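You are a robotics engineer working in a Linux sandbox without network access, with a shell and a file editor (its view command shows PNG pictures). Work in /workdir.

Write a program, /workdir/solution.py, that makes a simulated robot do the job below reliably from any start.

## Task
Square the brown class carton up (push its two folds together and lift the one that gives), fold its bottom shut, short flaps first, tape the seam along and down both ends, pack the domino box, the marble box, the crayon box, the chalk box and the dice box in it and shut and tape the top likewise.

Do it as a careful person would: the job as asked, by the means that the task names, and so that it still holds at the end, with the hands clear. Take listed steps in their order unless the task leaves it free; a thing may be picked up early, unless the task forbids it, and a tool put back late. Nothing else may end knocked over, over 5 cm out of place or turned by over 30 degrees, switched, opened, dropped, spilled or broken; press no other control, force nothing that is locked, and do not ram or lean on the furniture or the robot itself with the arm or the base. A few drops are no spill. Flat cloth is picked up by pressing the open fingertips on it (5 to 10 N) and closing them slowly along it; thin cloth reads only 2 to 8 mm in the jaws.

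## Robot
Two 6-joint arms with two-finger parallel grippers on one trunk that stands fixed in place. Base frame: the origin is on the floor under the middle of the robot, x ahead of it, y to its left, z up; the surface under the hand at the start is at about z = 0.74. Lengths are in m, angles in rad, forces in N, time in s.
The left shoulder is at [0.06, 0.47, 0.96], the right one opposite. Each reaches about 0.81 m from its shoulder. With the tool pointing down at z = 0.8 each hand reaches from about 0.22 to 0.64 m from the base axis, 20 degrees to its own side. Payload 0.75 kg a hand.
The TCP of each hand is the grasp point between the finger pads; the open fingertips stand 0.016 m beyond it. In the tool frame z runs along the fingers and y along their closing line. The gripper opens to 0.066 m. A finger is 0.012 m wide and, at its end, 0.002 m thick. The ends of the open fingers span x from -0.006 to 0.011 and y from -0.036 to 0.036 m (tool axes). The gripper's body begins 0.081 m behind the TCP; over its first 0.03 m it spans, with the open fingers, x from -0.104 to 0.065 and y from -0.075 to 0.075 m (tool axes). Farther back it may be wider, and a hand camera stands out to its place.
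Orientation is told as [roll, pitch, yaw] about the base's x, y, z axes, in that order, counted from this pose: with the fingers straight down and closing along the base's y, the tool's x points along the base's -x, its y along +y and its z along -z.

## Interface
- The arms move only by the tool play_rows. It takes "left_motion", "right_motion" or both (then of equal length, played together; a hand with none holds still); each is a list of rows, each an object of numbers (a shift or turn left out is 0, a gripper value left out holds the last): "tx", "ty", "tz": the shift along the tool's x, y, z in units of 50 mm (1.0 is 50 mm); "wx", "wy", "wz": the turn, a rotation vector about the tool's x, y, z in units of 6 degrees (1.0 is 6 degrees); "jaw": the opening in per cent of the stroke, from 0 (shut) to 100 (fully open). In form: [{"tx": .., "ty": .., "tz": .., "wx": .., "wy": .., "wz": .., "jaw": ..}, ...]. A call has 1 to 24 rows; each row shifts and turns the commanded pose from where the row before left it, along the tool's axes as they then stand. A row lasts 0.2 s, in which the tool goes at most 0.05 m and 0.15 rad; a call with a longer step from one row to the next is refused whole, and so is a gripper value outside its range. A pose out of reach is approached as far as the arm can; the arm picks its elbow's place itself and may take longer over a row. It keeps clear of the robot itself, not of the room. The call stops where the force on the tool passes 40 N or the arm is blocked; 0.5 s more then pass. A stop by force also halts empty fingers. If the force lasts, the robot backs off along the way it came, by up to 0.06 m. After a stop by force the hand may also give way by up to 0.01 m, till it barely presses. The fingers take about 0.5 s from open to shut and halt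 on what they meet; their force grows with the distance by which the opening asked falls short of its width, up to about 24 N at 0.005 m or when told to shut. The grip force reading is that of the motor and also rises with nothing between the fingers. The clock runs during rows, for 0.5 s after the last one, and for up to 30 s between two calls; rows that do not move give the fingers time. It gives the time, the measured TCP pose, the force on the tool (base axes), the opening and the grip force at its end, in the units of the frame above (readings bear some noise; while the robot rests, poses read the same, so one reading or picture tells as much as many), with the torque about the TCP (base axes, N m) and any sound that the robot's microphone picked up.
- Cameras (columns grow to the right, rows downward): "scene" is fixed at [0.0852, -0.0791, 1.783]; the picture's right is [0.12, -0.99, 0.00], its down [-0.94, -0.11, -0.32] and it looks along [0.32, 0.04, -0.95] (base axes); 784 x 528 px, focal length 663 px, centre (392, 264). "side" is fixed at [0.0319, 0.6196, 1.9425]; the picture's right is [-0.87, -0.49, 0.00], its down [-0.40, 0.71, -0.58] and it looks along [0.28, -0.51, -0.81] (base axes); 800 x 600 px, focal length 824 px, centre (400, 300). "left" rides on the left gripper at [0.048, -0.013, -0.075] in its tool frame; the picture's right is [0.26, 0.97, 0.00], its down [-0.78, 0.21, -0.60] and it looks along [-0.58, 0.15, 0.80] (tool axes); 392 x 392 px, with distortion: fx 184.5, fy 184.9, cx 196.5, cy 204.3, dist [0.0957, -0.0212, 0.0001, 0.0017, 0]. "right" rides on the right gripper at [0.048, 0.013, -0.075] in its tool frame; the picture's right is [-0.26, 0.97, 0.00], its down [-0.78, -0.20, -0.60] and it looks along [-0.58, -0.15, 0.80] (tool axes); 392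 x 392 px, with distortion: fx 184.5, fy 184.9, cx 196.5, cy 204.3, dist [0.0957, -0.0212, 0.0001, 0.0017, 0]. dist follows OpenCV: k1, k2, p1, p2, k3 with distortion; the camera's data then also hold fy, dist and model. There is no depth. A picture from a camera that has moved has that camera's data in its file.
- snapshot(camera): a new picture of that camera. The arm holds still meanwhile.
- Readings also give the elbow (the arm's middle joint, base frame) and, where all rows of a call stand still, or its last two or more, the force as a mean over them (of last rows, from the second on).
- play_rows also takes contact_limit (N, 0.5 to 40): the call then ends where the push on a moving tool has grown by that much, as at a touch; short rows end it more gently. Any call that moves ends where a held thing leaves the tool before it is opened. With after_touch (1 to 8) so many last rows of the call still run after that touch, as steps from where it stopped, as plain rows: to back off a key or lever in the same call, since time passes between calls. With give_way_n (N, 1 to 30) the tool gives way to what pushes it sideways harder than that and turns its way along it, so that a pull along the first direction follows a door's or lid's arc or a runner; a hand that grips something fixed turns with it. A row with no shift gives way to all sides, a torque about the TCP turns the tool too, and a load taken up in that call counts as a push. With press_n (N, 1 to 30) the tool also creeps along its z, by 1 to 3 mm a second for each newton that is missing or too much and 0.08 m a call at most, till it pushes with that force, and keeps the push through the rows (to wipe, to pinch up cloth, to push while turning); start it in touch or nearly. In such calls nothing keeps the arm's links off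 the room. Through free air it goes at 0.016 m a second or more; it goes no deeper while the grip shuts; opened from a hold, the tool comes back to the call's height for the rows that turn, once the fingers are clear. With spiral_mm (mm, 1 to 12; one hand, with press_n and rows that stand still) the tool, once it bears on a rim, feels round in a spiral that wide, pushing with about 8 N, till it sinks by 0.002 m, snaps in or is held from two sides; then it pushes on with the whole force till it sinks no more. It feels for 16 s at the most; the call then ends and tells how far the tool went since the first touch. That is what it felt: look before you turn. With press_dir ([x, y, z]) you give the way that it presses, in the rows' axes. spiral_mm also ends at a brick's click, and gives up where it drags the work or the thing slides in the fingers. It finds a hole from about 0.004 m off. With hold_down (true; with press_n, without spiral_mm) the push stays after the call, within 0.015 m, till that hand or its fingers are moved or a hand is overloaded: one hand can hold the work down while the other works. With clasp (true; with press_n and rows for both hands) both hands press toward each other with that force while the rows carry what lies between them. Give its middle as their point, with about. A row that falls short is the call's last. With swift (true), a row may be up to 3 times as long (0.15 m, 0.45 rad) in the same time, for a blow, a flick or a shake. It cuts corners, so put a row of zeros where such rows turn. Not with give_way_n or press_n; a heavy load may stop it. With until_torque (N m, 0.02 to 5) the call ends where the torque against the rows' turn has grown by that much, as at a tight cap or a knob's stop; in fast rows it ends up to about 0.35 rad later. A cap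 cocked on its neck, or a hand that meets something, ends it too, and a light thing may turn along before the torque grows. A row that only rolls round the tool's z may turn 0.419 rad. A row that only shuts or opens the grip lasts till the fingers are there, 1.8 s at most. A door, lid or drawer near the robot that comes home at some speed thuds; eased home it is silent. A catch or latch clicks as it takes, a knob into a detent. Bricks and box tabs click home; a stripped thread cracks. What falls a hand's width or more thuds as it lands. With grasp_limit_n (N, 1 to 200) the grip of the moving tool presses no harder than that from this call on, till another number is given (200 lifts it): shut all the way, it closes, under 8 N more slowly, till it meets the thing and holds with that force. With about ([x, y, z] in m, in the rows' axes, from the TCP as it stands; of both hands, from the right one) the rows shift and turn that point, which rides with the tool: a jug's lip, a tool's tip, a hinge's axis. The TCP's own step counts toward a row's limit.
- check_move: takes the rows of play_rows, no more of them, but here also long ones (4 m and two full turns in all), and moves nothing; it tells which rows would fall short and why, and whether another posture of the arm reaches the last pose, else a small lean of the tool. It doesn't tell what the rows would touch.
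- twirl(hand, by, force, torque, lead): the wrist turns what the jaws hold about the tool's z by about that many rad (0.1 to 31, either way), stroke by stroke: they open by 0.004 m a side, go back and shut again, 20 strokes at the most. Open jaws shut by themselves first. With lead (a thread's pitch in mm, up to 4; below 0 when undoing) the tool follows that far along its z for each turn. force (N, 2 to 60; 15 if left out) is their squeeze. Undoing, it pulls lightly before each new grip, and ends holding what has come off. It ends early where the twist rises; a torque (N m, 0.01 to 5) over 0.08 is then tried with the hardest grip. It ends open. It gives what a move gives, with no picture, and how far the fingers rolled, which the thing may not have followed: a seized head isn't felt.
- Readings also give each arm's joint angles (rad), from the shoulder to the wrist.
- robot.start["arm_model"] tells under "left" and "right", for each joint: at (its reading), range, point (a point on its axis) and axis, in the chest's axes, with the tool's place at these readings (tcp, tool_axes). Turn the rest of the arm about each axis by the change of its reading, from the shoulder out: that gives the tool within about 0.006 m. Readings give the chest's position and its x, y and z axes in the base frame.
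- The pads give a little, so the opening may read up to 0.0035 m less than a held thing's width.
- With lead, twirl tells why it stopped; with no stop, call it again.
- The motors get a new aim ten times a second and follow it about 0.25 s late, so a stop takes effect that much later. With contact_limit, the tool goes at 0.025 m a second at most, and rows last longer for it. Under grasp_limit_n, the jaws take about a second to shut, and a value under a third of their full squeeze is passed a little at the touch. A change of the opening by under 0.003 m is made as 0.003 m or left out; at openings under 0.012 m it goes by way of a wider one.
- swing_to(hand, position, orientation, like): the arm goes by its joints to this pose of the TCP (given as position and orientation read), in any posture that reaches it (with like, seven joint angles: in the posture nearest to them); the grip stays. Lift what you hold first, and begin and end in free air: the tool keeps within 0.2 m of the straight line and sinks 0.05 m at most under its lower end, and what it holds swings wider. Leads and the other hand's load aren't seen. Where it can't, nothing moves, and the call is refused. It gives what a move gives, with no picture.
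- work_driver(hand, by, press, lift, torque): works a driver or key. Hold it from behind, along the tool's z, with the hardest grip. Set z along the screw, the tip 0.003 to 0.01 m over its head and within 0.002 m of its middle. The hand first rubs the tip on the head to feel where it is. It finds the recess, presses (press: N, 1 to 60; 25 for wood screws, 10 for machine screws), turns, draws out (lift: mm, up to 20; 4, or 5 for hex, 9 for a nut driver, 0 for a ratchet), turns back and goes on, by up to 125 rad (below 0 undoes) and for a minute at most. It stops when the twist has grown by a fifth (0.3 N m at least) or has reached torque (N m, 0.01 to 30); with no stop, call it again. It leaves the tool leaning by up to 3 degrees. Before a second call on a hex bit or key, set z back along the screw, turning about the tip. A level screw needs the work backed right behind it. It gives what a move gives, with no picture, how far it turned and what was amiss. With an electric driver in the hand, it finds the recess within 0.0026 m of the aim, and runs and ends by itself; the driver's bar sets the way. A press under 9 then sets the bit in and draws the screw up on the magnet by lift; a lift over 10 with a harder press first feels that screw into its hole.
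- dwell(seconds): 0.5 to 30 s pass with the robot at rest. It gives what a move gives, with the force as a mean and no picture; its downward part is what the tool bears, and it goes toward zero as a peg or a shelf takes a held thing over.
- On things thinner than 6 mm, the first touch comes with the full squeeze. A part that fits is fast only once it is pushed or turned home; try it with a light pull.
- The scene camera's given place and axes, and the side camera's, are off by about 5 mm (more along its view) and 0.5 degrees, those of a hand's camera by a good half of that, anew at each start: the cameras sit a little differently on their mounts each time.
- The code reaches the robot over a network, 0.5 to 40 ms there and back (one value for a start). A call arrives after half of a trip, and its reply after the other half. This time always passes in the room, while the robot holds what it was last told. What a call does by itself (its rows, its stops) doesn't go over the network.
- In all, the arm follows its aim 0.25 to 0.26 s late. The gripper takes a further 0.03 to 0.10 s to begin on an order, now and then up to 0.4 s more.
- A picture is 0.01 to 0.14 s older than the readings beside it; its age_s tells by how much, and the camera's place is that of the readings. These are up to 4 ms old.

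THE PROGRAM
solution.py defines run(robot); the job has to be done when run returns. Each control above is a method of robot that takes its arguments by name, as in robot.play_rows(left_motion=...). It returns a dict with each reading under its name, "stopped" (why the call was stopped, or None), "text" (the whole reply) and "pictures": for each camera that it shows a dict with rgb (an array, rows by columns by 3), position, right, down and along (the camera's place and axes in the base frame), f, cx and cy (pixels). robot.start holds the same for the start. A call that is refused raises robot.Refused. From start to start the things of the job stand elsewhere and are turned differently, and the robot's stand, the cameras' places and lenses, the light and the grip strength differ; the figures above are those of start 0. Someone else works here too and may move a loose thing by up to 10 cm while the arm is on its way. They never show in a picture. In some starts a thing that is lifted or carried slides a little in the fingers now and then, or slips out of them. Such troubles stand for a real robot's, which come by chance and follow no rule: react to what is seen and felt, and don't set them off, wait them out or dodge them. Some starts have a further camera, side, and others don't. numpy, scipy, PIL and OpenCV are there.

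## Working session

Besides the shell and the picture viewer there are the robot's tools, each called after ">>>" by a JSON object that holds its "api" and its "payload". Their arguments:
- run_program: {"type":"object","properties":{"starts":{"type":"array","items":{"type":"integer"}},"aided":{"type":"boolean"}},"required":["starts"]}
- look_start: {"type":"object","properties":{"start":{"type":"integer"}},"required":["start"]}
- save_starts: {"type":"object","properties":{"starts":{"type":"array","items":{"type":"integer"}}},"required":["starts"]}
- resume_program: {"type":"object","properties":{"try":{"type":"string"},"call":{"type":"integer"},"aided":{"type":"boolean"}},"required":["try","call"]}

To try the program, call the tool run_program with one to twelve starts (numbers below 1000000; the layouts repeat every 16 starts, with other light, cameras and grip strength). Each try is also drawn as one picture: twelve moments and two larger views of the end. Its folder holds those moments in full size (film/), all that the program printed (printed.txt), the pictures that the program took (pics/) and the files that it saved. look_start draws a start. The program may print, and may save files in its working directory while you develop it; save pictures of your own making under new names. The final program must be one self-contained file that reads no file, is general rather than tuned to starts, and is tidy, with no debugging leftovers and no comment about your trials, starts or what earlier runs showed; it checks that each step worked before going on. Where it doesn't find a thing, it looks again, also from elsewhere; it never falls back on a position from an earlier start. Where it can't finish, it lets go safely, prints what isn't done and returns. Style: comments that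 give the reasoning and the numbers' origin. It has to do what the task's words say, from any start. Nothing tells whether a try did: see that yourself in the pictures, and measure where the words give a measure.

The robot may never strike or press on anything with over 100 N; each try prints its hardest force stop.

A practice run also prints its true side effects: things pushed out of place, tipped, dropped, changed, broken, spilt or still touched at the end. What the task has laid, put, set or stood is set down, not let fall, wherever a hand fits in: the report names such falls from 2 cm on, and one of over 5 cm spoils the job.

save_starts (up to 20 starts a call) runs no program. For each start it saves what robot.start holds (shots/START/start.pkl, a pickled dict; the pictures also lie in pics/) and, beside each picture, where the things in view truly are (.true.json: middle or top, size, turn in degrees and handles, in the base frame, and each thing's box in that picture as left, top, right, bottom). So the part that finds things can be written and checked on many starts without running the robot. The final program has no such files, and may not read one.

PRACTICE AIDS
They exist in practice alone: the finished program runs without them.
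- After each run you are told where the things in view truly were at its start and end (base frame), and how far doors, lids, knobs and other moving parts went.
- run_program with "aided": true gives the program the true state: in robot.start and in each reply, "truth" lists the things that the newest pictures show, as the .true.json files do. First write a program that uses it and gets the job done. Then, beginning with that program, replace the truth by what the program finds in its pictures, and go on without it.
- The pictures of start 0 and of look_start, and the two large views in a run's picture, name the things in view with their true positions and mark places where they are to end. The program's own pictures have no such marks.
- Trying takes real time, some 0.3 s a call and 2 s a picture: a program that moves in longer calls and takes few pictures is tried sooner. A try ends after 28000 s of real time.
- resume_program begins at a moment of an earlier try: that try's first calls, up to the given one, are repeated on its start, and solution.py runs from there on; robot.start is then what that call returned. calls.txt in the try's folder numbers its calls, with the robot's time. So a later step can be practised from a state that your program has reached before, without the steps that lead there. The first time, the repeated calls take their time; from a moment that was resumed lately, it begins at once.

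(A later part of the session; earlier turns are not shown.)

View /workdir/v/m.png

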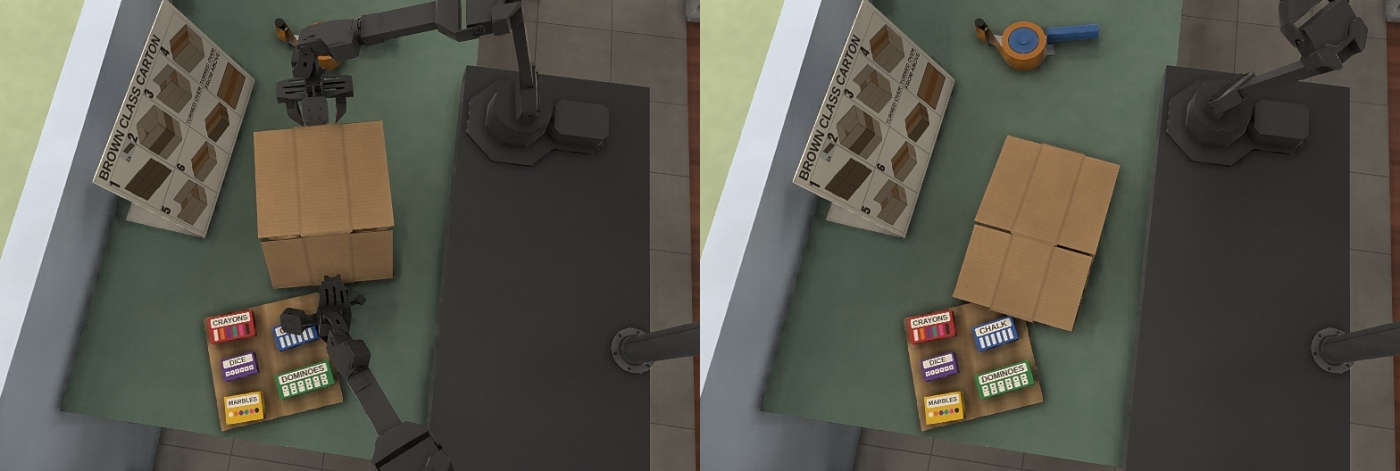

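```bash
cd /workdir; f() { awk -v a=$2 -v b=$3 '$1>=a && $1<=b' runs/096_start$1/log.txt | cut -c1-190 | sed 's/t=[0-9.]* //; s/    ~//; s/w 0.0[0-9]*//; s/  */ /g' ; }; f 5 88 105 | grep " l "; echo; f 5 96 105 | grep " r "; echo -- 1;  f 1 96 112 | grep " l "; echo -- 3 second;  f 3 146 165 | grep " r " ; echo -- 0 slide; f 0 48 64
```

```text
89 l at [ 0.402 -0.047 0.761] miss [ 1 -9 8] rot [-2 -1 0] bias [-9 -8 10] F [-7 15 11] q [0.9 1. 1. 0.2 0.8 1. ]
90 l at [ 0.407 -0.052 0.761] miss [ -2 -10 15] rot [-2 -1 0] bias [ -9 -14 15] F [-3 12 -2] q [0.9 1. 1.1 0.3 0.7 1. ]
91 l at [ 0.408 -0.06 0.762] miss [-2 -6 22] rot [-2 -1 0] bias [-10 -20 24] F [-2 8 -4] q [0.9 1. 1.1 0.4 0.6 0.9]
92 l at [ 0.406 -0.06 0.76 ] miss [ 0 -8 31] rot [-2 -1 0] bias [-11 -23 37] F [ 2 6 -1] q [0.9 0.9 1.2 0.5 0.5 0.8]
93 l at [ 0.406 -0.06 0.76 ] miss [ 0 -8 38] rot [-1 -1 0] bias [ -8 -20 40] F [ 6 1 -4] q [0.9 0.9 1.3 0.8 0.4 0.5]
94 l at [ 0.405 -0.059 0.76 ] miss [ 1 -9 46] rot [-1 -1 0] bias [0 0 0] F [-1 2 4] q [0.9 0.9 1.3 1. 0.4 0.3]
95 == snag B(0.439,-0.184 y-76.7 c65) l miss [0 0 0] F [-1 2 4] r miss [0 0 0] F [ 0 -1 1] w 0.0661
96 l at [ 0.405 -0.059 0.76 ] miss [0 0 0] rot [0 0 0] bias [0 0 0] F [-2 2 0] q [0.9 0.9 1.3 1. 0.4 0.3]
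97 l at [ 0.406 -0.062 0.764] miss [-1 4 -4] rot [0 0 0] bias [0 0 0] F [-1 0 1] q [0.9 0.9 1.3 1. 0.4 0.3]
98 l at [ 0.401 -0.038 0.802] miss [ 0 -4 13] rot [-1 -1 0] bias [0 0 0] F [ 2 -2 -4] q [0.9 0.8 1.5 0.9 0.4 0.3]
99 l at [ 0.403 -0.036 1.035] miss [-2 -2 15] rot [-1 -1 0] bias [0 0 0] F [ 0 0 -2] q [0.9 0.5 1.1 0.4 0.9 1. ]
105 l at [0.225 0.552 1.119] miss [-5 -2 1] rot [1 1 1] bias [0 0 0] F [0 0 1] q [-0.5 -0.6 1.9 0. 1.8 -0.5]

100 r at [ 0.479 -0.381 0.921] miss [ 1 -4 0] rot [0 0 0] bias [0 0 0] F [-2 0 -1] q [ 0.1 0.3 1.6 0.3 1.2 -1.8]
101 r at [ 0.479 -0.381 0.921] miss [ 1 -4 0] rot [0 0 0] bias [0 0 0] F [-2 0 0] q [ 0.1 0.3 1.6 0.3 1.2 -1.8]
102 r at [ 0.48 -0.384 0.968] miss [ 1 -5 12] rot [ 0 -1 0] bias [0 0 0] F [ 0 1 -2] q [ 0.1 0.3 1.5 0.3 1.4 -1.8]
103 r at [ 0.48 -0.385 1.041] miss [0 1 9] rot [ 0 -1 0] bias [0 0 0] F [ 0 0 -1] q [ 0.1 0.3 1.3 0.3 1.6 -1.7]
105 r at [ 0.221 -0.619 1.118] miss [-1 -1 2] rot [-1 1 -1] bias [0 0 0] F [1 0 2] q [-0.8 -0.4 1.8 0. 1.8 -0.8]
-- 1
96 l at [ 0.445 -0.005 0.768] miss [ -8 -10 15] rot [-1 -1 -1] bias [-13 -23 24] F [ 4 9 -3] q [0.8 0.9 1.1 0.6 0.8 0.4]
97 l at [ 0.446 -0.01 0.783] miss [-9 -7 7] rot [0 0 0] bias [-17 -28 31] F [ 5 10 -2] q [0.8 0.9 1.2 0.7 0.7 0.3]
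98 l at [ 0.444 -0.012 0.792] miss [-7 -5 5] rot [ 0 0 -1] bias [-19 -28 30] F [ 4 8 -1] q [0.7 0.9 1.3 0.9 0.7 0.1]
99 l at [ 0.442 -0.014 0.799] miss [-4 -2 5] rot [0 0 0] bias [-20 -27 29] F [ 4 9 -1] q [ 0.7 0.9 1.3 1. 0.7 -0. ]
100 l at [ 0.433 -0.02 0.81 ] miss [5 6 1] rot [1 0 0] bias [-21 -26 30] F [ 3 2 -1] q [ 0.7 0.8 1.3 1.1 0.7 -0.1]
101 l at [ 0.425 -0.02 0.812] miss [13 11 -1] rot [1 0 1] bias [-18 -22 31] F [ 4 -2 -2] q [ 0.7 0.8 1.4 1.2 0.7 -0.2]
102 l at [ 0.429 -0.011 0.813] miss [ 9 8 -2] rot [1 0 1] bias [-11 -16 30] F [ 2 -2 -4] q [ 0.7 0.8 1.4 1.2 0.7 -0.2]
103 l at [ 0.433 -0. 0.811] miss [5 2 0] rot [0 0 1] bias [ -5 -11 29] F [ 3 -2 -4] q [ 0.7 0.8 1.4 1.1 0.7 -0.2]
104 l at [0.436 0.005 0.813] miss [ 2 1 -2] rot [0 0 0] bias [ -2 -10 29] F [ 4 -1 -3] q [ 0.7 0.8 1.4 1.1 0.7 -0.2]
105 l at [0.438 0.01 0.813] miss [ 1 1 -2] rot [0 0 0] bias [-1 -9 28] F [ 4 -2 -4] q [ 0.7 0.8 1.4 1.2 0.7 -0.2]
106 l at [0.437 0.016 0.811] miss [1 0 0] rot [0 0 0] bias [-1 -8 27] F [ 3 -2 -2] q [ 0.7 0.8 1.5 1.2 0.7 -0.2]
107 l at [0.439 0.021 0.811] miss [0 1 0] rot [0 0 0] bias [ 0 -8 27] F [ 3 -2 -4] q [ 0.7 0.8 1.5 1.2 0.7 -0.2]
-- 3 second
146 r at [ 0.388 -0.297 0.767] miss [0 1 0] rot [0 0 0] bias [ 2 -2 -2] F [-2 -1 1] q [ 0.4 0.4 2.2 0.5 0.5 -1.3]
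147 r at [ 0.391 -0.291 0.767] miss [-1 0 -1] rot [0 0 0] bias [ 2 -2 -2] F [-2 -1 1] q [ 0.4 0.4 2.1 0.5 0.5 -1.3]
148 r at [ 0.393 -0.291 0.767] miss [-1 8 0] rot [0 0 0] bias [ 2 -2 -2] F [-2 -7 5] q [ 0.4 0.4 2.1 0.5 0.5 -1.3]
149 r at [ 0.394 -0.291 0.766] miss [ 0 14 1] rot [1 0 1] bias [-1 -1 -2] F [ -6 -13 9] q [ 0.4 0.4 2.1 0.4 0.5 -1.3]
150 r at [ 0.392 -0.29 0.768] miss [ 6 13 12] rot [ 1 -2 0] bias [-1 -1 -2] F [-1 -7 -2] q [ 0.4 0.4 2.1 0.4 0.5 -1.3]
151 r at [ 0.395 -0.289 0.789] miss [ 3 14 5] rot [1 0 0] bias [ 1 -1 6] F [-2 -8 -2] q [ 0.4 0.4 2.1 0.4 0.5 -1.2]
152 r at [ 0.396 -0.287 0.806] miss [ 3 15 1] rot [0 0 0] bias [ 0 0 10] F [-2 -9 -2] q [ 0.4 0.3 2.1 0.4 0.6 -1.2]
153 r at [ 0.399 -0.284 0.822] miss [ 2 16 -1] rot [0 0 0] bias [ 0 1 13] F [-2 -7 -1] q [ 0.4 0.3 2.1 0.3 0.6 -1.2]
154 r at [ 0.4 -0.274 0.839] miss [ 2 11 -6] rot [0 0 0] bias [-1 2 16] F [-2 -8 0] q [ 0.4 0.3 2.1 0.3 0.7 -1.1]
155 r at [ 0.402 -0.267 0.852] miss [ 2 10 -6] rot [0 0 0] bias [-2 2 15] F [-3 -7 1] q [ 0.4 0.2 2. 0.3 0.7 -1.1]
156 r at [ 0.401 -0.255 0.863] miss [ 5 5 -5] rot [0 0 0] bias [-2 2 15] F [-1 -4 -2] q [ 0.5 0.2 2. 0.3 0.8 -1. ]
157 r at [ 0.408 -0.251 0.876] miss [ 0 10 -7] rot [0 0 0] bias [-1 1 15] F [-2 -6 1] q [ 0.5 0.2 1.9 0.3 0.8 -1. ]
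158 r at [ 0.411 -0.244 0.889] miss [ -1 11 -10] rot [0 0 0] bias [-2 2 15] F [-2 -7 5] q [ 0.5 0.2 1.9 0.3 0.8 -1. ]
159 r at [ 0.414 -0.233 0.902] miss [ -1 10 -13] rot [0 1 0] bias [-4 3 15] F [-2 -8 7] q [ 0.5 0.2 1.9 0.2 0.9 -0.9]
160 r at [ 0.414 -0.217 0.915] miss [ 2 5 -18] rot [-1 1 0] bias [-6 3 15] F [-3 -7 8] q [ 0.5 0.2 1.8 0.2 0.9 -0.9]
161 r at [ 0.417 -0.206 0.924] miss [ 2 6 -19] rot [-1 1 0] bias [-7 0 13] F [-3 -5 7] q [ 0.6 0.2 1.8 0.2 0.9 -0.9]
162 r at [ 0.418 -0.195 0.928] miss [ 4 6 -17] rot [0 0 0] bias [-7 -2 12] F [-2 -3 5] q [ 0.6 0.3 1.7 0.2 1. -0.8]
163 r at [ 0.421 -0.182 0.931] miss [ 5 6 -15] rot [0 0 0] bias [-6 -3 12] F [-2 -3 2] q [ 0.6 0.3 1.6 0.2 1. -0.8]
164 r at [ 0.424 -0.167 0.933] miss [ 5 4 -12] rot [ 0 -1 0] bias [-4 -2 12] F [-2 -2 1] q [ 0.6 0.3 1.6 0.2 1. -0.8]
165 r at [ 0.431 -0.155 0.937] miss [ 2 5 -13] rot [0 0 0] bias [-1 -2 12] F [-3 -3 0] q [ 0.6 0.4 1.5 0.2 1.1 -0.7]
-- 0 slide
48 blank [ 0.394 -0.094 -76.75 ] 0.993
48 box domino [0.554 0.145 0. ] 0.219
48 box marble [ 0.421 0.13 -6.5 ] 0.267
48 box crayon [ 0.434 0.299 174.5 ] 0.453
48 box chalk [0.562 0.247 1.5 ] 0.382
48 box dice [ 0.431 0.213 179. ] 0.390
48 board [ 0.496 0.21 86.25 ] 0.939
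48 gun [ 0.369 -0.595 10.5 ] 0.895
48 #### step 1 square the carton up t=115
48 blank [ 0.394 -0.094 -76.75 ] 0.993
48 blank [ 0.394 -0.094 -76.75 ] 0.993
48 slide B(0.394,-0.094 y-76.8 c0) B(0.455,-0.080 y-100.0 c0) 0.010 0.021
49 r at [ 0.414 -0.193 0.894] miss [3 1 0] rot [0 0 0] bias [0 0 0] F [-2 -2 0] q [ 0.6 0.4 1.6 0.1 1.1 -1.2]
50 r at [ 0.421 -0.185 0.839] miss [-6 -2 -6] rot [0 0 0] bias [3 1 0] F [1 2 0] q [ 0.6 0.5 1.6 0.1 1. -1.2]
51 r at [ 0.417 -0.186 0.833] miss [-1 -1 1] rot [0 0 0] bias [-2 -1 -5] F [2 0 1] q [ 0.6 0.5 1.6 0.1 1. -1.2]
52 r at [ 0.415 -0.181 0.783] miss [ 0 -2 1] rot [0 0 0] bias [-2 -1 -5] F [0 0 1] q [ 0.7 0.6 1.7 0.1 0.8 -1.2]
53 r at [ 0.415 -0.181 0.777] miss [ 0 -2 1] rot [0 0 0] bias [-2 -1 -5] F [0 0 1] q [ 0.7 0.6 1.7 0.1 0.8 -1.2]
54 r at [ 0.416 -0.18 0.776] miss [-1 -2 -1] rot [0 0 0] bias [-2 -1 -5] F [0 1 2] q [ 0.7 0.6 1.7 0.1 0.8 -1.2]
55 r at [ 0.415 -0.181 0.772] miss [ 0 -2 0] rot [0 0 0] bias [-2 -1 -5] F [0 0 2] q [ 0.7 0.6 1.7 0.1 0.8 -1.2]
56 r at [ 0.415 -0.181 0.772] miss [ 0 -2 -3] rot [0 0 0] bias [-2 -1 -5] F [-1 -1 8] q [ 0.7 0.6 1.7 0.1 0.8 -1.2]
57 r at [ 0.415 -0.18 0.772] miss [-1 -2 0] rot [0 0 0] bias [-2 -1 -5] F [0 0 9] q [ 0.7 0.6 1.7 0.1 0.8 -1.2]
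58 r at [ 0.415 -0.18 0.772] miss [-1 -2 0] rot [0 0 0] bias [ -2 -1 -10] F [-1 -3 12] q [ 0.7 0.6 1.7 0.1 0.8 -1.2]
58 pressed 0.016 [-0.9 -2.6 12.2]
59 r at [ 0.42 -0.18 0.772] miss [3 0 1] rot [ 0 0 -1] bias [ -2 -1 -10] F [-8 -7 20] q [ 0.6 0.6 1.6 0.1 0.8 -1.1]
60 r at [ 0.431 -0.174 0.772] miss [ 0 -2 0] rot [ 0 0 -1] bias [ 0 -1 -10] F [-7 -5 17] q [ 0.6 0.7 1.6 0.1 0.8 -1. ]
61 r at [ 0.439 -0.17 0.772] miss [0 0 0] rot [0 0 0] bias [ 0 -2 -10] F [-6 -7 17] q [ 0.6 0.7 1.6 0.1 0.8 -0.8]
62 r at [ 0.434 -0.182 0.87 ] miss [ 3 2 12] rot [ 1 -1 0] bias [0 0 0] F [ 0 0 -2] q [ 0.6 0.5 1.5 0.1 1.1 -0.8]
63 r at [ 0.222 -0.625 1.117] miss [-2 5 3] rot [-1 0 0] bias [0 0 0] F [ 1 -1 1] q [-0.8 -0.4 1.8 0. 1.8 -0.8]
64 blank [ 0.432 -0.075 -88.375] 0.993
64 slide B(0.432,-0.075 y-88.4 c0) B(0.455,-0.080 y-100.0 c0) -0.001 0.021
```

```bash
cd /workdir; mkdir -p dev/src_ctx12; cp src/*.py dev/src_ctx12/; wc src/*.py; cat src/40_job.py | head -420
```

```text
    10     47    334 src/00_head.py
   342   2026  15522 src/10_arms.py
   202   1276   9023 src/20_things.py
   163   1265   8276 src/30_poses.py
   388   2734  22373 src/32_eyes.py
   190   1271   9928 src/35_tape.py
   780   4216  41529 src/40_job.py
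  2075  12835 106985 total


# ---------------------------------------------------------------- the job
class Job:
    def __init__(self, robot):
        self.arms = Arms(robot)
        self.things = dict(BOUNDS)      # what the hands and the carton have to keep clear of
        self.eyes = Eyes(self.arms, self.things)
        self.blank = self.carton = self.gun = None
        self.load = None                # the hand that carries the gun or a box, and the way to put that back

    def clearance(self, points, but=()):
        return min(thing.distance(points) for name, thing in self.things.items() if name not in but)

    def hand_room(self, hand, poses, opening=STROKE):
        return min(reach(hand, poses), self.clearance(np.vstack([hand_points(pose, opening) for pose in poses]), ['beyond']))

    def park(self, *hands):
        self.arms.travel({hand: PARKED[hand] for hand in hands or HANDS}, dict.fromkeys(hands or HANDS, 100))

    @staticmethod
    def clear_of(hand, pose, by):
        """The pose backed off along the fingers by this much, or as far as the arm allows."""
        return next((backed(pose, by * part) for part in (1, 0.85, 0.7, 0.55, 0.4) if reach(hand, [backed(pose, by * part)]) > 0.004), pose)

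    @staticmethod
    def raised(hand, pose, by):
        """The pose lifted by this much, or as far as the arm allows, and drawn toward the shoulder if need be."""
        inward = unit(level(SHOULDER[hand] - pose[0]))
        choice = (shifted(pose, by * part * Z + near * inward) for part in (1, 0.75, 0.5, 0.25) for near in (0, 0.02, 0.04, 0.07))
        return next((pose for pose in choice if reach(hand, [pose]) > 0.004), pose)

    def arrive(self, goals, jaws, back=0.05, tolerance=0.003):
        """Travel to well behind the goals, take out the arms' errors nearer to them, and go in along the fingers."""
        self.arms.travel({hand: self.clear_of(hand, pose, back + 0.06) for hand, pose in goals.items()}, jaws)
        for hand in goals:
            self.arms.correct(hand)
        self.arms.follow({hand: [self.clear_of(hand, pose, back)] for hand, pose in goals.items()}, step=0.025)
        self.arms.settle(*goals, rounds=2, tolerance=tolerance)
        self.arms.follow({hand: [pose] for hand, pose in goals.items()}, step=0.02)
        self.arms.settle(*goals, rounds=2, tolerance=tolerance)

    def withdraw(self, *hands, by=0.11):
        for hand in hands:
            self.arms.yield_up(hand)
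        self.arms.follow({hand: [self.clear_of(hand, self.arms.aim[hand], by)] for hand in hands}, step=0.02)

    def unload(self, hand):
        """Lift a hand that presses on the carton straight up: on a slant it would drag the carton along."""
        self.arms.yield_up(hand)
        self.arms.shift(hand, 0.035 * Z, step=0.012)
        self.arms.settle(hand, rounds=1)

    def pinch(self, *hands):
        self.arms.grip(dict.fromkeys(hands, 0))
        for hand in hands:
            if not 0.0012 < self.arms.width(hand) < 0.008:
                raise Snag(f'the {hand} hand has no flap in its fingers')

    def survey(self):
        self.park()
        self.eyes.calibrate()
        self.things.update(self.eyes.goods(self.eyes.blank()))
        self.find_gun()

    # -------------------------------------------------------- squaring up
    def stop_room(self, blank, ahead):
        return min(ROOM, self.hand_room('left', [stop_pose(blank, ahead, corner) for corner in (0, 50, 95)], 0))

    def stop_place(self, blank):
        return max((0, -0.015, 0.015), key=lambda ahead: self.stop_room(blank, ahead))

    def room_to_square(self, blank, floor=-1):
        def rooms():
            yield self.clearance(blank.footprint()) + 0.012
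            yield self.hand_room('right', [lifter_pose(blank, 0), lifter_pose(blank, 97)])
            yield self.stop_room(blank, self.stop_place(blank))
            yield self.hand_room('right', self.tube_pinch(replace(blank, corner=45), 0, 35))
        return least_of(rooms(), floor)

    def make_room(self):
        """Slide the flat carton to where both folds can be reached and it can rise freely."""
        for _ in range(4):
            blank = self.blank
            if self.room_to_square(blank) > 0.8 * ROOM:
                return
            grid = itertools.product(np.arange(0.38, 0.5, 0.015), np.arange(-0.26, 0.0, 0.01), range(-110, -69, 5))
            places = sorted((Blank(np.array([x, y, 0]), yaw) for x, y, yaw in grid),
                            key=lambda b: np.linalg.norm(b.footprint() - blank.footprint()))
            goal = roomiest(places, self.room_to_square, 'square the carton')
            self.note('slide', blank, goal, self.room_to_square(blank), self.room_to_square(goal))
            if self.room_to_square(blank) > max(0.004, self.room_to_square(goal) - 0.01):
                return
            self.slide_flat(goal)

    def slide_flat(self, goal):
        """The fingertips hold better on card than the card does on the table, so it follows them."""
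        arms, blank, height = self.arms, self.blank, 0.028

        def presser(part):
            at = Blank(blank.middle + part * (goal.middle - blank.middle), blank.yaw + part * (goal.yaw - blank.yaw))
            return {'right': tip_at(at.at(0.09, z=height), frame(lean(at.u, 5), at.u))}

        self.arrive(presser(0), {'right': 100})
        arms.touch_down('right')
        height += (arms.pose('right')[0] - presser(0)['right'][0])[2]
        arms.go('right', presser(0)['right'])
        arms.press('right', 12)
        self.note('pressed', height, arms.force('right'))
        arms.track(presser, np.linspace(0, 1, 7)[1:], pieces=3, free=Z)
        arms.settle('right', rounds=2, free=Z)
        self.withdraw('right')
        self.park('right')
        self.blank = self.eyes.blank()

    def square(self):
        """The left hand stops one fold, the right hand pushes the other one toward it and lifts it as it gives."""
        self.blank = self.eyes.tube(self.blank) if self.blank else self.eyes.blank()
        if self.blank.corner > 30:
            return
        if self.blank.corner < 10:
            self.blank = self.eyes.blank()
            self.make_room()
        arms, blank = self.arms, self.blank
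        ahead = self.stop_place(blank)
        goals = {'left': stop_pose(blank, ahead), 'right': lifter_pose(blank, 0)}
        arms.travel({hand: shifted(pose, 0.09 * Z) for hand, pose in goals.items()}, {'left': 0, 'right': 100})
        arms.follow({hand: [shifted(pose, 0.02 * Z)] for hand, pose in goals.items()})
        arms.settle(*HANDS, rounds=2)
        arms.touch_down(*HANDS)
        self.note('down', arms.pose('left')[0], arms.force('left'), arms.pose('right')[0], arms.force('right'))
        # Fingertips that drag on the table would wedge there, so they travel just over it.
        arms.go('right', shifted(lifter_pose(blank, blank.corner), Z * (arms.pose('right')[0][2] + 0.005 - goals['right'][0][2])))
        arms.settle('right', tolerance=0.002, rounds=3)
        slack = arms.force('right') @ blank.u
        for _ in range(16):
            arms.follow({'left': [arms.aim['left']], 'right': [shifted(arms.aim['right'], -0.007 * blank.u)]})
            self.note('push', *[(arms.force(hand) @ blank.u, arms.force(hand)[2], arms.missing(hand) @ blank.u, arms.pose(hand)[0][2]) for hand in HANDS])
            if arms.force('right') @ blank.u - max(slack, 0) > 10:
                break
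            arms.correct('right', free=blank.u)
            arms.correct('left', free=Z, gain=0.6)
        else:
            raise Snag('the folds were not felt between the hands')
        # The fingers rise with the fold, for it would bind if it had to slide on them, and ease off if the push grows.
        felt = {'left': arms.pose('left')[0] - goals['left'][0], 'right': arms.pose('right')[0] - lifter_pose(blank, blank.corner)[0]}
        radius = WIDTH + arms.missing('right') @ blank.u
        for corner in np.arange(blank.corner + 5, 101, 5):
            spoke = blank.u * cos(corner) + Z * sin(corner)
            poses = {'right': lifter_pose(blank, corner, radius)}
            if corner > 30:
                poses['left'] = stop_pose(blank, ahead, corner)
            arms.follow({hand: [shifted(pose, felt[hand])] for hand, pose in poses.items()}, step=0.01)
            for hand in poses:
                arms.correct(hand, free=spoke if hand == 'right' else None, gain=0.6)
            radius += np.clip(0.001 * (arms.force('right') @ spoke - 12), 0, 0.006)
        # Opened past square and kept there, the creases hold it up against its own weight.
        arms.wait(20)
        for corner in range(90, 29, -10):
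            arms.go('right', shifted(lifter_pose(blank, corner), felt['right'] - 0.025 * Z + 0.0004 * (90 - corner) * blank.u), step=0.012)
        arms.follow({'left': [backed(arms.aim['left'], 0.08)], 'right': [backed(arms.aim['right'], 0.1)]}, step=0.02)
        self.park()
        self.blank = self.eyes.tube(replace(blank, corner=45))
        if self.blank.corner < 30:
            raise Snag('the carton has not opened')

    @staticmethod
    def tube_pinch(tube, tilt, bend):
        """Fingers astride the uppermost bottom flap of the lying tube, straight above its centre of weight. The flap is
        level when they go round it. They bend it up, or their grip would press the tube flat. The three poses of that."""
        hinge = tube.at(WIDTH / 2 * cos(tube.corner), -WALL / 2, 0.002 + WIDTH * sin(tube.corner))
        up = Z * sin(bend) - tube.ahead * cos(bend)
        axes = frame(-up * cos(tilt) - tube.u * sin(tilt), tube.u)
        astride = hinge - tube.ahead * (FLAP - 0.022), axes
        return [backed(astride, 0.06), astride, (hinge + up * (FLAP - 0.022), axes)]

    def room_to_hold(self, carton, floor=-1):
        def rooms():
            yield self.clearance(carton.footprint()) + 0.005
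            for hand, pose in haul_poses(carton).items():
                yield reach(hand, [backed(pose, 0.05), pose])
        return least_of(rooms(), floor)

    def stand_up(self):
        """Take the tube by a bottom flap and stand it on its top flaps, so that the bottom is uppermost."""
        if self.carton:
            return      # the last try has left it standing after all
        self.square()
        arms, tube = self.arms, self.blank
        along = -WIDTH / 2 * cos(tube.corner)

        def path(option):
            tilt, bend, carton = option
            poses = self.tube_pinch(tube, tilt, bend)
            point, axes = pinch_pose(carton, 'far', along, tilt, 0)
            start, end = poses[-1], (point, axes @ turn(Z, 180))
            for part in np.linspace(0, 1, 9):
                point, axes = between(start, end, part)
                # The tube's lowest edge swings through below the hand and has to stay over the table.
                hang = (1.7 * FLAP + WALL) * sin(90 * part) + WIDTH * sin(tube.corner) * cos(90 * part)
                poses.append((point + Z * max(0.025, TABLE + hang + 0.03 - point[2]), axes))
            return poses + [end]

        def room(option, floor):
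            def rooms():
                yield self.clearance(option[2].footprint()) / 2
                poses = path(option)
                yield self.hand_room('right', poses + [backed(poses[-1], 0.04)])
            return least_of(rooms(), floor)

        # Relieved of its own weight, the tube opens by some 10 degrees more.
        places = Carton(np.array([0.4, -0.18, 0]), -55, RIM_ON_FLAPS, tube.corner + 11).nearby(0.05, 15)
        option = roomiest(((tilt, bend, carton) for carton in places for bend in (20, 30, 38) for tilt in (10, 20, 0, -15)),
                          room, 'stand the carton up', enough=0.02)
        self.note('stand', option, room(option, -1))
        poses = path(option)
        arms.travel({'right': shifted(poses[0], 0.09 * Z)}, {'right': 100})
        arms.go('right', poses[0])
        arms.settle('right', rounds=2)
        arms.go('right', poses[1], step=0.02)
        arms.go('right', shifted(poses[2], 0.004 * Z), step=0.012)
        arms.settle('right', rounds=2)
        self.pinch('right')
        arms.follow({'right': poses[3:-1]}, step=0.025)
        arms.settle('right', rounds=2)
        arms.go('right', poses[-1], step=0.008)
        arms.settle('right', rounds=2, free=Z)
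        self.leave(option[2], 'right')

    def leave(self, carton, *hands):
        """Let go of the carton, which should now be like this, and see how it is. The hands first rise off the flaps,
        for an arm lags on its way up, and a finger would hook the short flap."""
        self.arms.let_go(dict.fromkeys(hands, 100))
        self.arms.follow({hand: [self.raised(hand, backed(self.arms.aim[hand], 0.015), 0.06)] for hand in hands}, step=0.02)
        self.arms.follow({hand: [self.clear_of(hand, self.arms.aim[hand], 0.07)] for hand in hands})
        self.park(*hands)
        self.carton = self.eyes.carton(carton)

    def take_hold(self, hands=HANDS):
        poses = haul_poses(self.carton)
        self.arrive({hand: poses[hand] for hand in hands}, dict.fromkeys(hands, 100), tolerance=0.005)
        self.pinch(*hands)

    def haul(self, goal, hands=HANDS, lift=0.0, pieces=2):
        """With the long flaps in hand, bring the carton to the goal's place, corner angle and flap angles."""
        start = self.carton

        def poses(part):
            carton = start.toward(goal, part)
            both = haul_poses(replace(carton, rim=carton.rim + lift * min(1, 4 * part, 4 - 4 * part)))
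            return {hand: both[hand] for hand in hands}

        self.arms.track(poses, np.linspace(0, 1, 9)[1:], pieces, limit=0.025)
        self.carton = goal

    def fetch(self):
        """Have the right hand drag the carton to where the left hand can take hold of it too."""
        for _ in range(3):
            if self.room_to_hold(self.carton) > 0.012:
                return
            places = replace(self.carton, middle=np.array([0.38, -0.16, 0]), yaw=-45).nearby(0.04)
            goal = roomiest(places, self.room_to_hold, 'hold the carton', enough=0.03)
            self.note('fetch', goal, self.room_to_hold(goal))
            self.take_hold(['right'])
            self.haul(goal, ['right'], pieces=3)
            self.arms.settle('right', rounds=2, limit=0.025)
            self.leave(goal, 'right')
        raise Snag('the carton is out of the left hand\'s reach')

    def spread_and_leave(self):
        """Bend the long flaps outward, out of the way; card keeps about half of a bend."""
        self.haul(replace(self.carton, flaps={**self.carton.flaps, 'near': -32, 'far': -32}))
        self.check('spread')
        self.haul(replace(self.carton, flaps={**self.carton.flaps, 'near': -13, 'far': -13}), pieces=1)
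        self.arms.settle(*HANDS, rounds=2, limit=0.025)
        self.leave(self.carton, *HANDS)

    def room_to_shut(self, carton, floor=-1):
        def rooms():
            yield self.clearance(carton.footprint()) + 0.008
            for pose in (folder_pose(carton, 58), straddle_pose(carton), anchor_pose(carton), anchor_pose(carton, 90, 0.052, -0.05),
                         end_pusher_pose(carton, 'left', 115)):
                yield reach('left', [pose])
            for pose in end_pusher_pose(carton, 'right', -15), span_pose(carton, 0.06):
                yield reach('right', [pose])
            for face, along in (END, -0.035), (TOP, 0.13):
                yield reach('right', [holding(gun_pose(carton, face.place(along, 0, 0.03), face.tilt))])
        return least_of(rooms(), floor)

    def bench(self, rim):
        """The place at which the carton is shut and taped: both hands and the gun have to reach it."""
        best = roomiest(Carton(np.array([0.375, -0.165, 0]), -42, rim).nearby(0.04, 10), self.room_to_shut, 'shut the carton', enough=0.03)
        self.note('bench', best, self.room_to_shut(best))
        return best

    def keep_at_bench(self, needed):
        """The light carton wanders as it is worked on, and is brought back when that leaves too little room."""
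        goal = replace(self.bench(self.carton.rim), corner=self.carton.corner, flaps=self.carton.flaps)
        goal.yaw = near_angle(goal.yaw, self.carton.yaw)
        needed = min(needed, self.room_to_shut(goal) - 0.008)
        self.note('room', self.room_to_shut(self.carton), needed)
        if max(self.carton.flaps[side] for side in SIDES) > 25:
            self.slide(goal, lambda carton: self.room_to_shut(carton) > needed)
        for _ in range(2):
            if self.room_to_shut(self.carton) > needed:
                return
            self.fetch()
            self.take_hold()
            self.haul(goal, lift=0.01)
            self.arms.settle(*HANDS, rounds=2, free=Z, limit=0.025)
            self.leave(goal, *HANDS)

    def shear(self, corner):
        """Hold the standing carton at this corner angle for a while."""
        start = self.carton
        goal = roomiest(replace(start, corner=corner).nearby(), lambda goal, floor: least_of(
            (self.room_to_hold(start.toward(goal, part), floor) for part in (1, 0.6)), floor), 'pull the carton square')
        self.note('shear', self.room_to_hold(start), goal, self.room_to_hold(goal))
        self.haul(goal, pieces=3)
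        self.arms.settle(*HANDS, rounds=2, limit=0.025)
        self.check('sheared')
        self.arms.wait(30)
        self.haul(replace(self.carton, corner=90), pieces=3)

    def true_up(self):
        """The creases spring back to a slant, at which the push on the short flaps would flatten the carton. Pulled
        as far past square and kept there, they settle near square. The long flaps are then spread."""
        past = 47
        for attempt in range(5):
            slant = 90 - self.carton.corner
            if abs(slant) < 6 and max(self.carton.flaps[side] for side in SIDES) < -6:
                return
            self.fetch()
            self.take_hold()
            if abs(slant) >= 6:
                # A crease keeps about three quarters of any further bend.
                past = min(past + slant / 0.75, 60) if attempt and slant > 0 else past
                self.shear(90 + (past if slant > 0 else -35))
            self.haul(replace(self.bench(self.carton.rim), flaps=self.carton.flaps), lift=0.012)
            self.spread_and_leave()
        raise Snag('the carton does not stay square')

    # -------------------------------------------------------- shutting
    def fold_short_flaps(self):
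        """Both at once, so that the two pushes cancel and the light carton stays where it is."""
        self.keep_at_bench(0.004)
        arms, carton = self.arms, self.carton

        def poses(angle):
            return {end: end_pusher_pose(carton, end, angle) for end in ENDS}

        self.arrive(poses(min(carton.flaps[end] for end in ENDS) - 15), dict.fromkeys(HANDS, 50))
        # Card keeps more of a sharper bend, but the boxes leave room for only 20 degrees past level.
        for angles in np.array_split(np.linspace(-5, 110 if carton.rim == RIM_ON_BOTTOM else 115, 13), 5):
            arms.track(poses, angles)
            if max(arms.force(hand)[2] for hand in HANDS) > 18:
                raise Snag('a short flap does not give')
        arms.settle(*HANDS, rounds=2)
        self.check('short in')
        arms.wait(30)
        arms.track(poses, (100, 80, 60, 45))
        self.withdraw(*HANDS)
        self.park()
        self.carton = self.eyes.carton(replace(carton, flaps={**carton.flaps, 'left': 68, 'right': 68}))
        self.expect(ENDS, 45)

    def expect(self, walls, angle):
        for wall in walls:
            if self.carton.flaps[wall] < angle:
                raise Snag(f'the {wall} flap is not down')

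    def crease_far_flap(self):
        """A long flap jams on short flaps that have sprung up, so the right hand holds those down until the far flap
        is over them. That flap is creased in the left hand's grip, since a push would only shove the carton along."""
        arms, carton = self.arms, self.carton
        self.arrive({'right': span_pose(carton, 0.05)}, {'right': 100}, back=0.03)
        arms.go('right', span_pose(carton, -0.008), step=0.012)
        arms.settle('right', rounds=2)
        self.arrive({'left': folder_pose(carton, carton.flaps['far'])}, {'left': 100})
        self.pinch('left')

        def folder(angle):
            return {'left': folder_pose(carton, angle)}

        arms.track(folder, np.linspace(carton.flaps['far'], 58, 10)[1:], pieces=3, limit=0.025)
        self.check('far in')
        arms.wait(4)
        arms.track(folder, (48, 38), limit=0.025)
        arms.let_go({'left': 70})
        self.withdraw('left', by=0.07)

    def fold_far_flap(self):
        self.keep_at_bench(0.018)
        arms, carton = self.arms, self.carton
        creased = carton.flaps['far'] > 30
        if not creased:
            self.crease_far_flap()

        def pusher(angle):
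            return {'left': anchor_pose(carton, angle, 0.052, -0.05)}

        self.arrive(pusher(15), {'left': 0}, back=0.02)
        arms.track(pusher, range(22, 60, 6), pieces=2)
        if not creased:
            self.withdraw('right', by=0.12)
        arms.track(pusher, (70, 80, 90), pieces=2, free=Z)
        arms.press('left', 13)
        arms.settle('left', rounds=2, free=Z)
        self.park('right')
        self.carton = self.eyes.carton(replace(carton, flaps={**carton.flaps, 'left': 90, 'right': 90, 'far': 90}))
        self.expect(['far'], 75)

    def fold_near_flap(self):
        """The left hand holds the carton down meanwhile, and then takes over both flaps."""
        arms, carton = self.arms, self.carton

        def pusher(angle):
            return {'right': side_pusher_pose(carton, angle)}

        first = carton.flaps['near'] - 15
```

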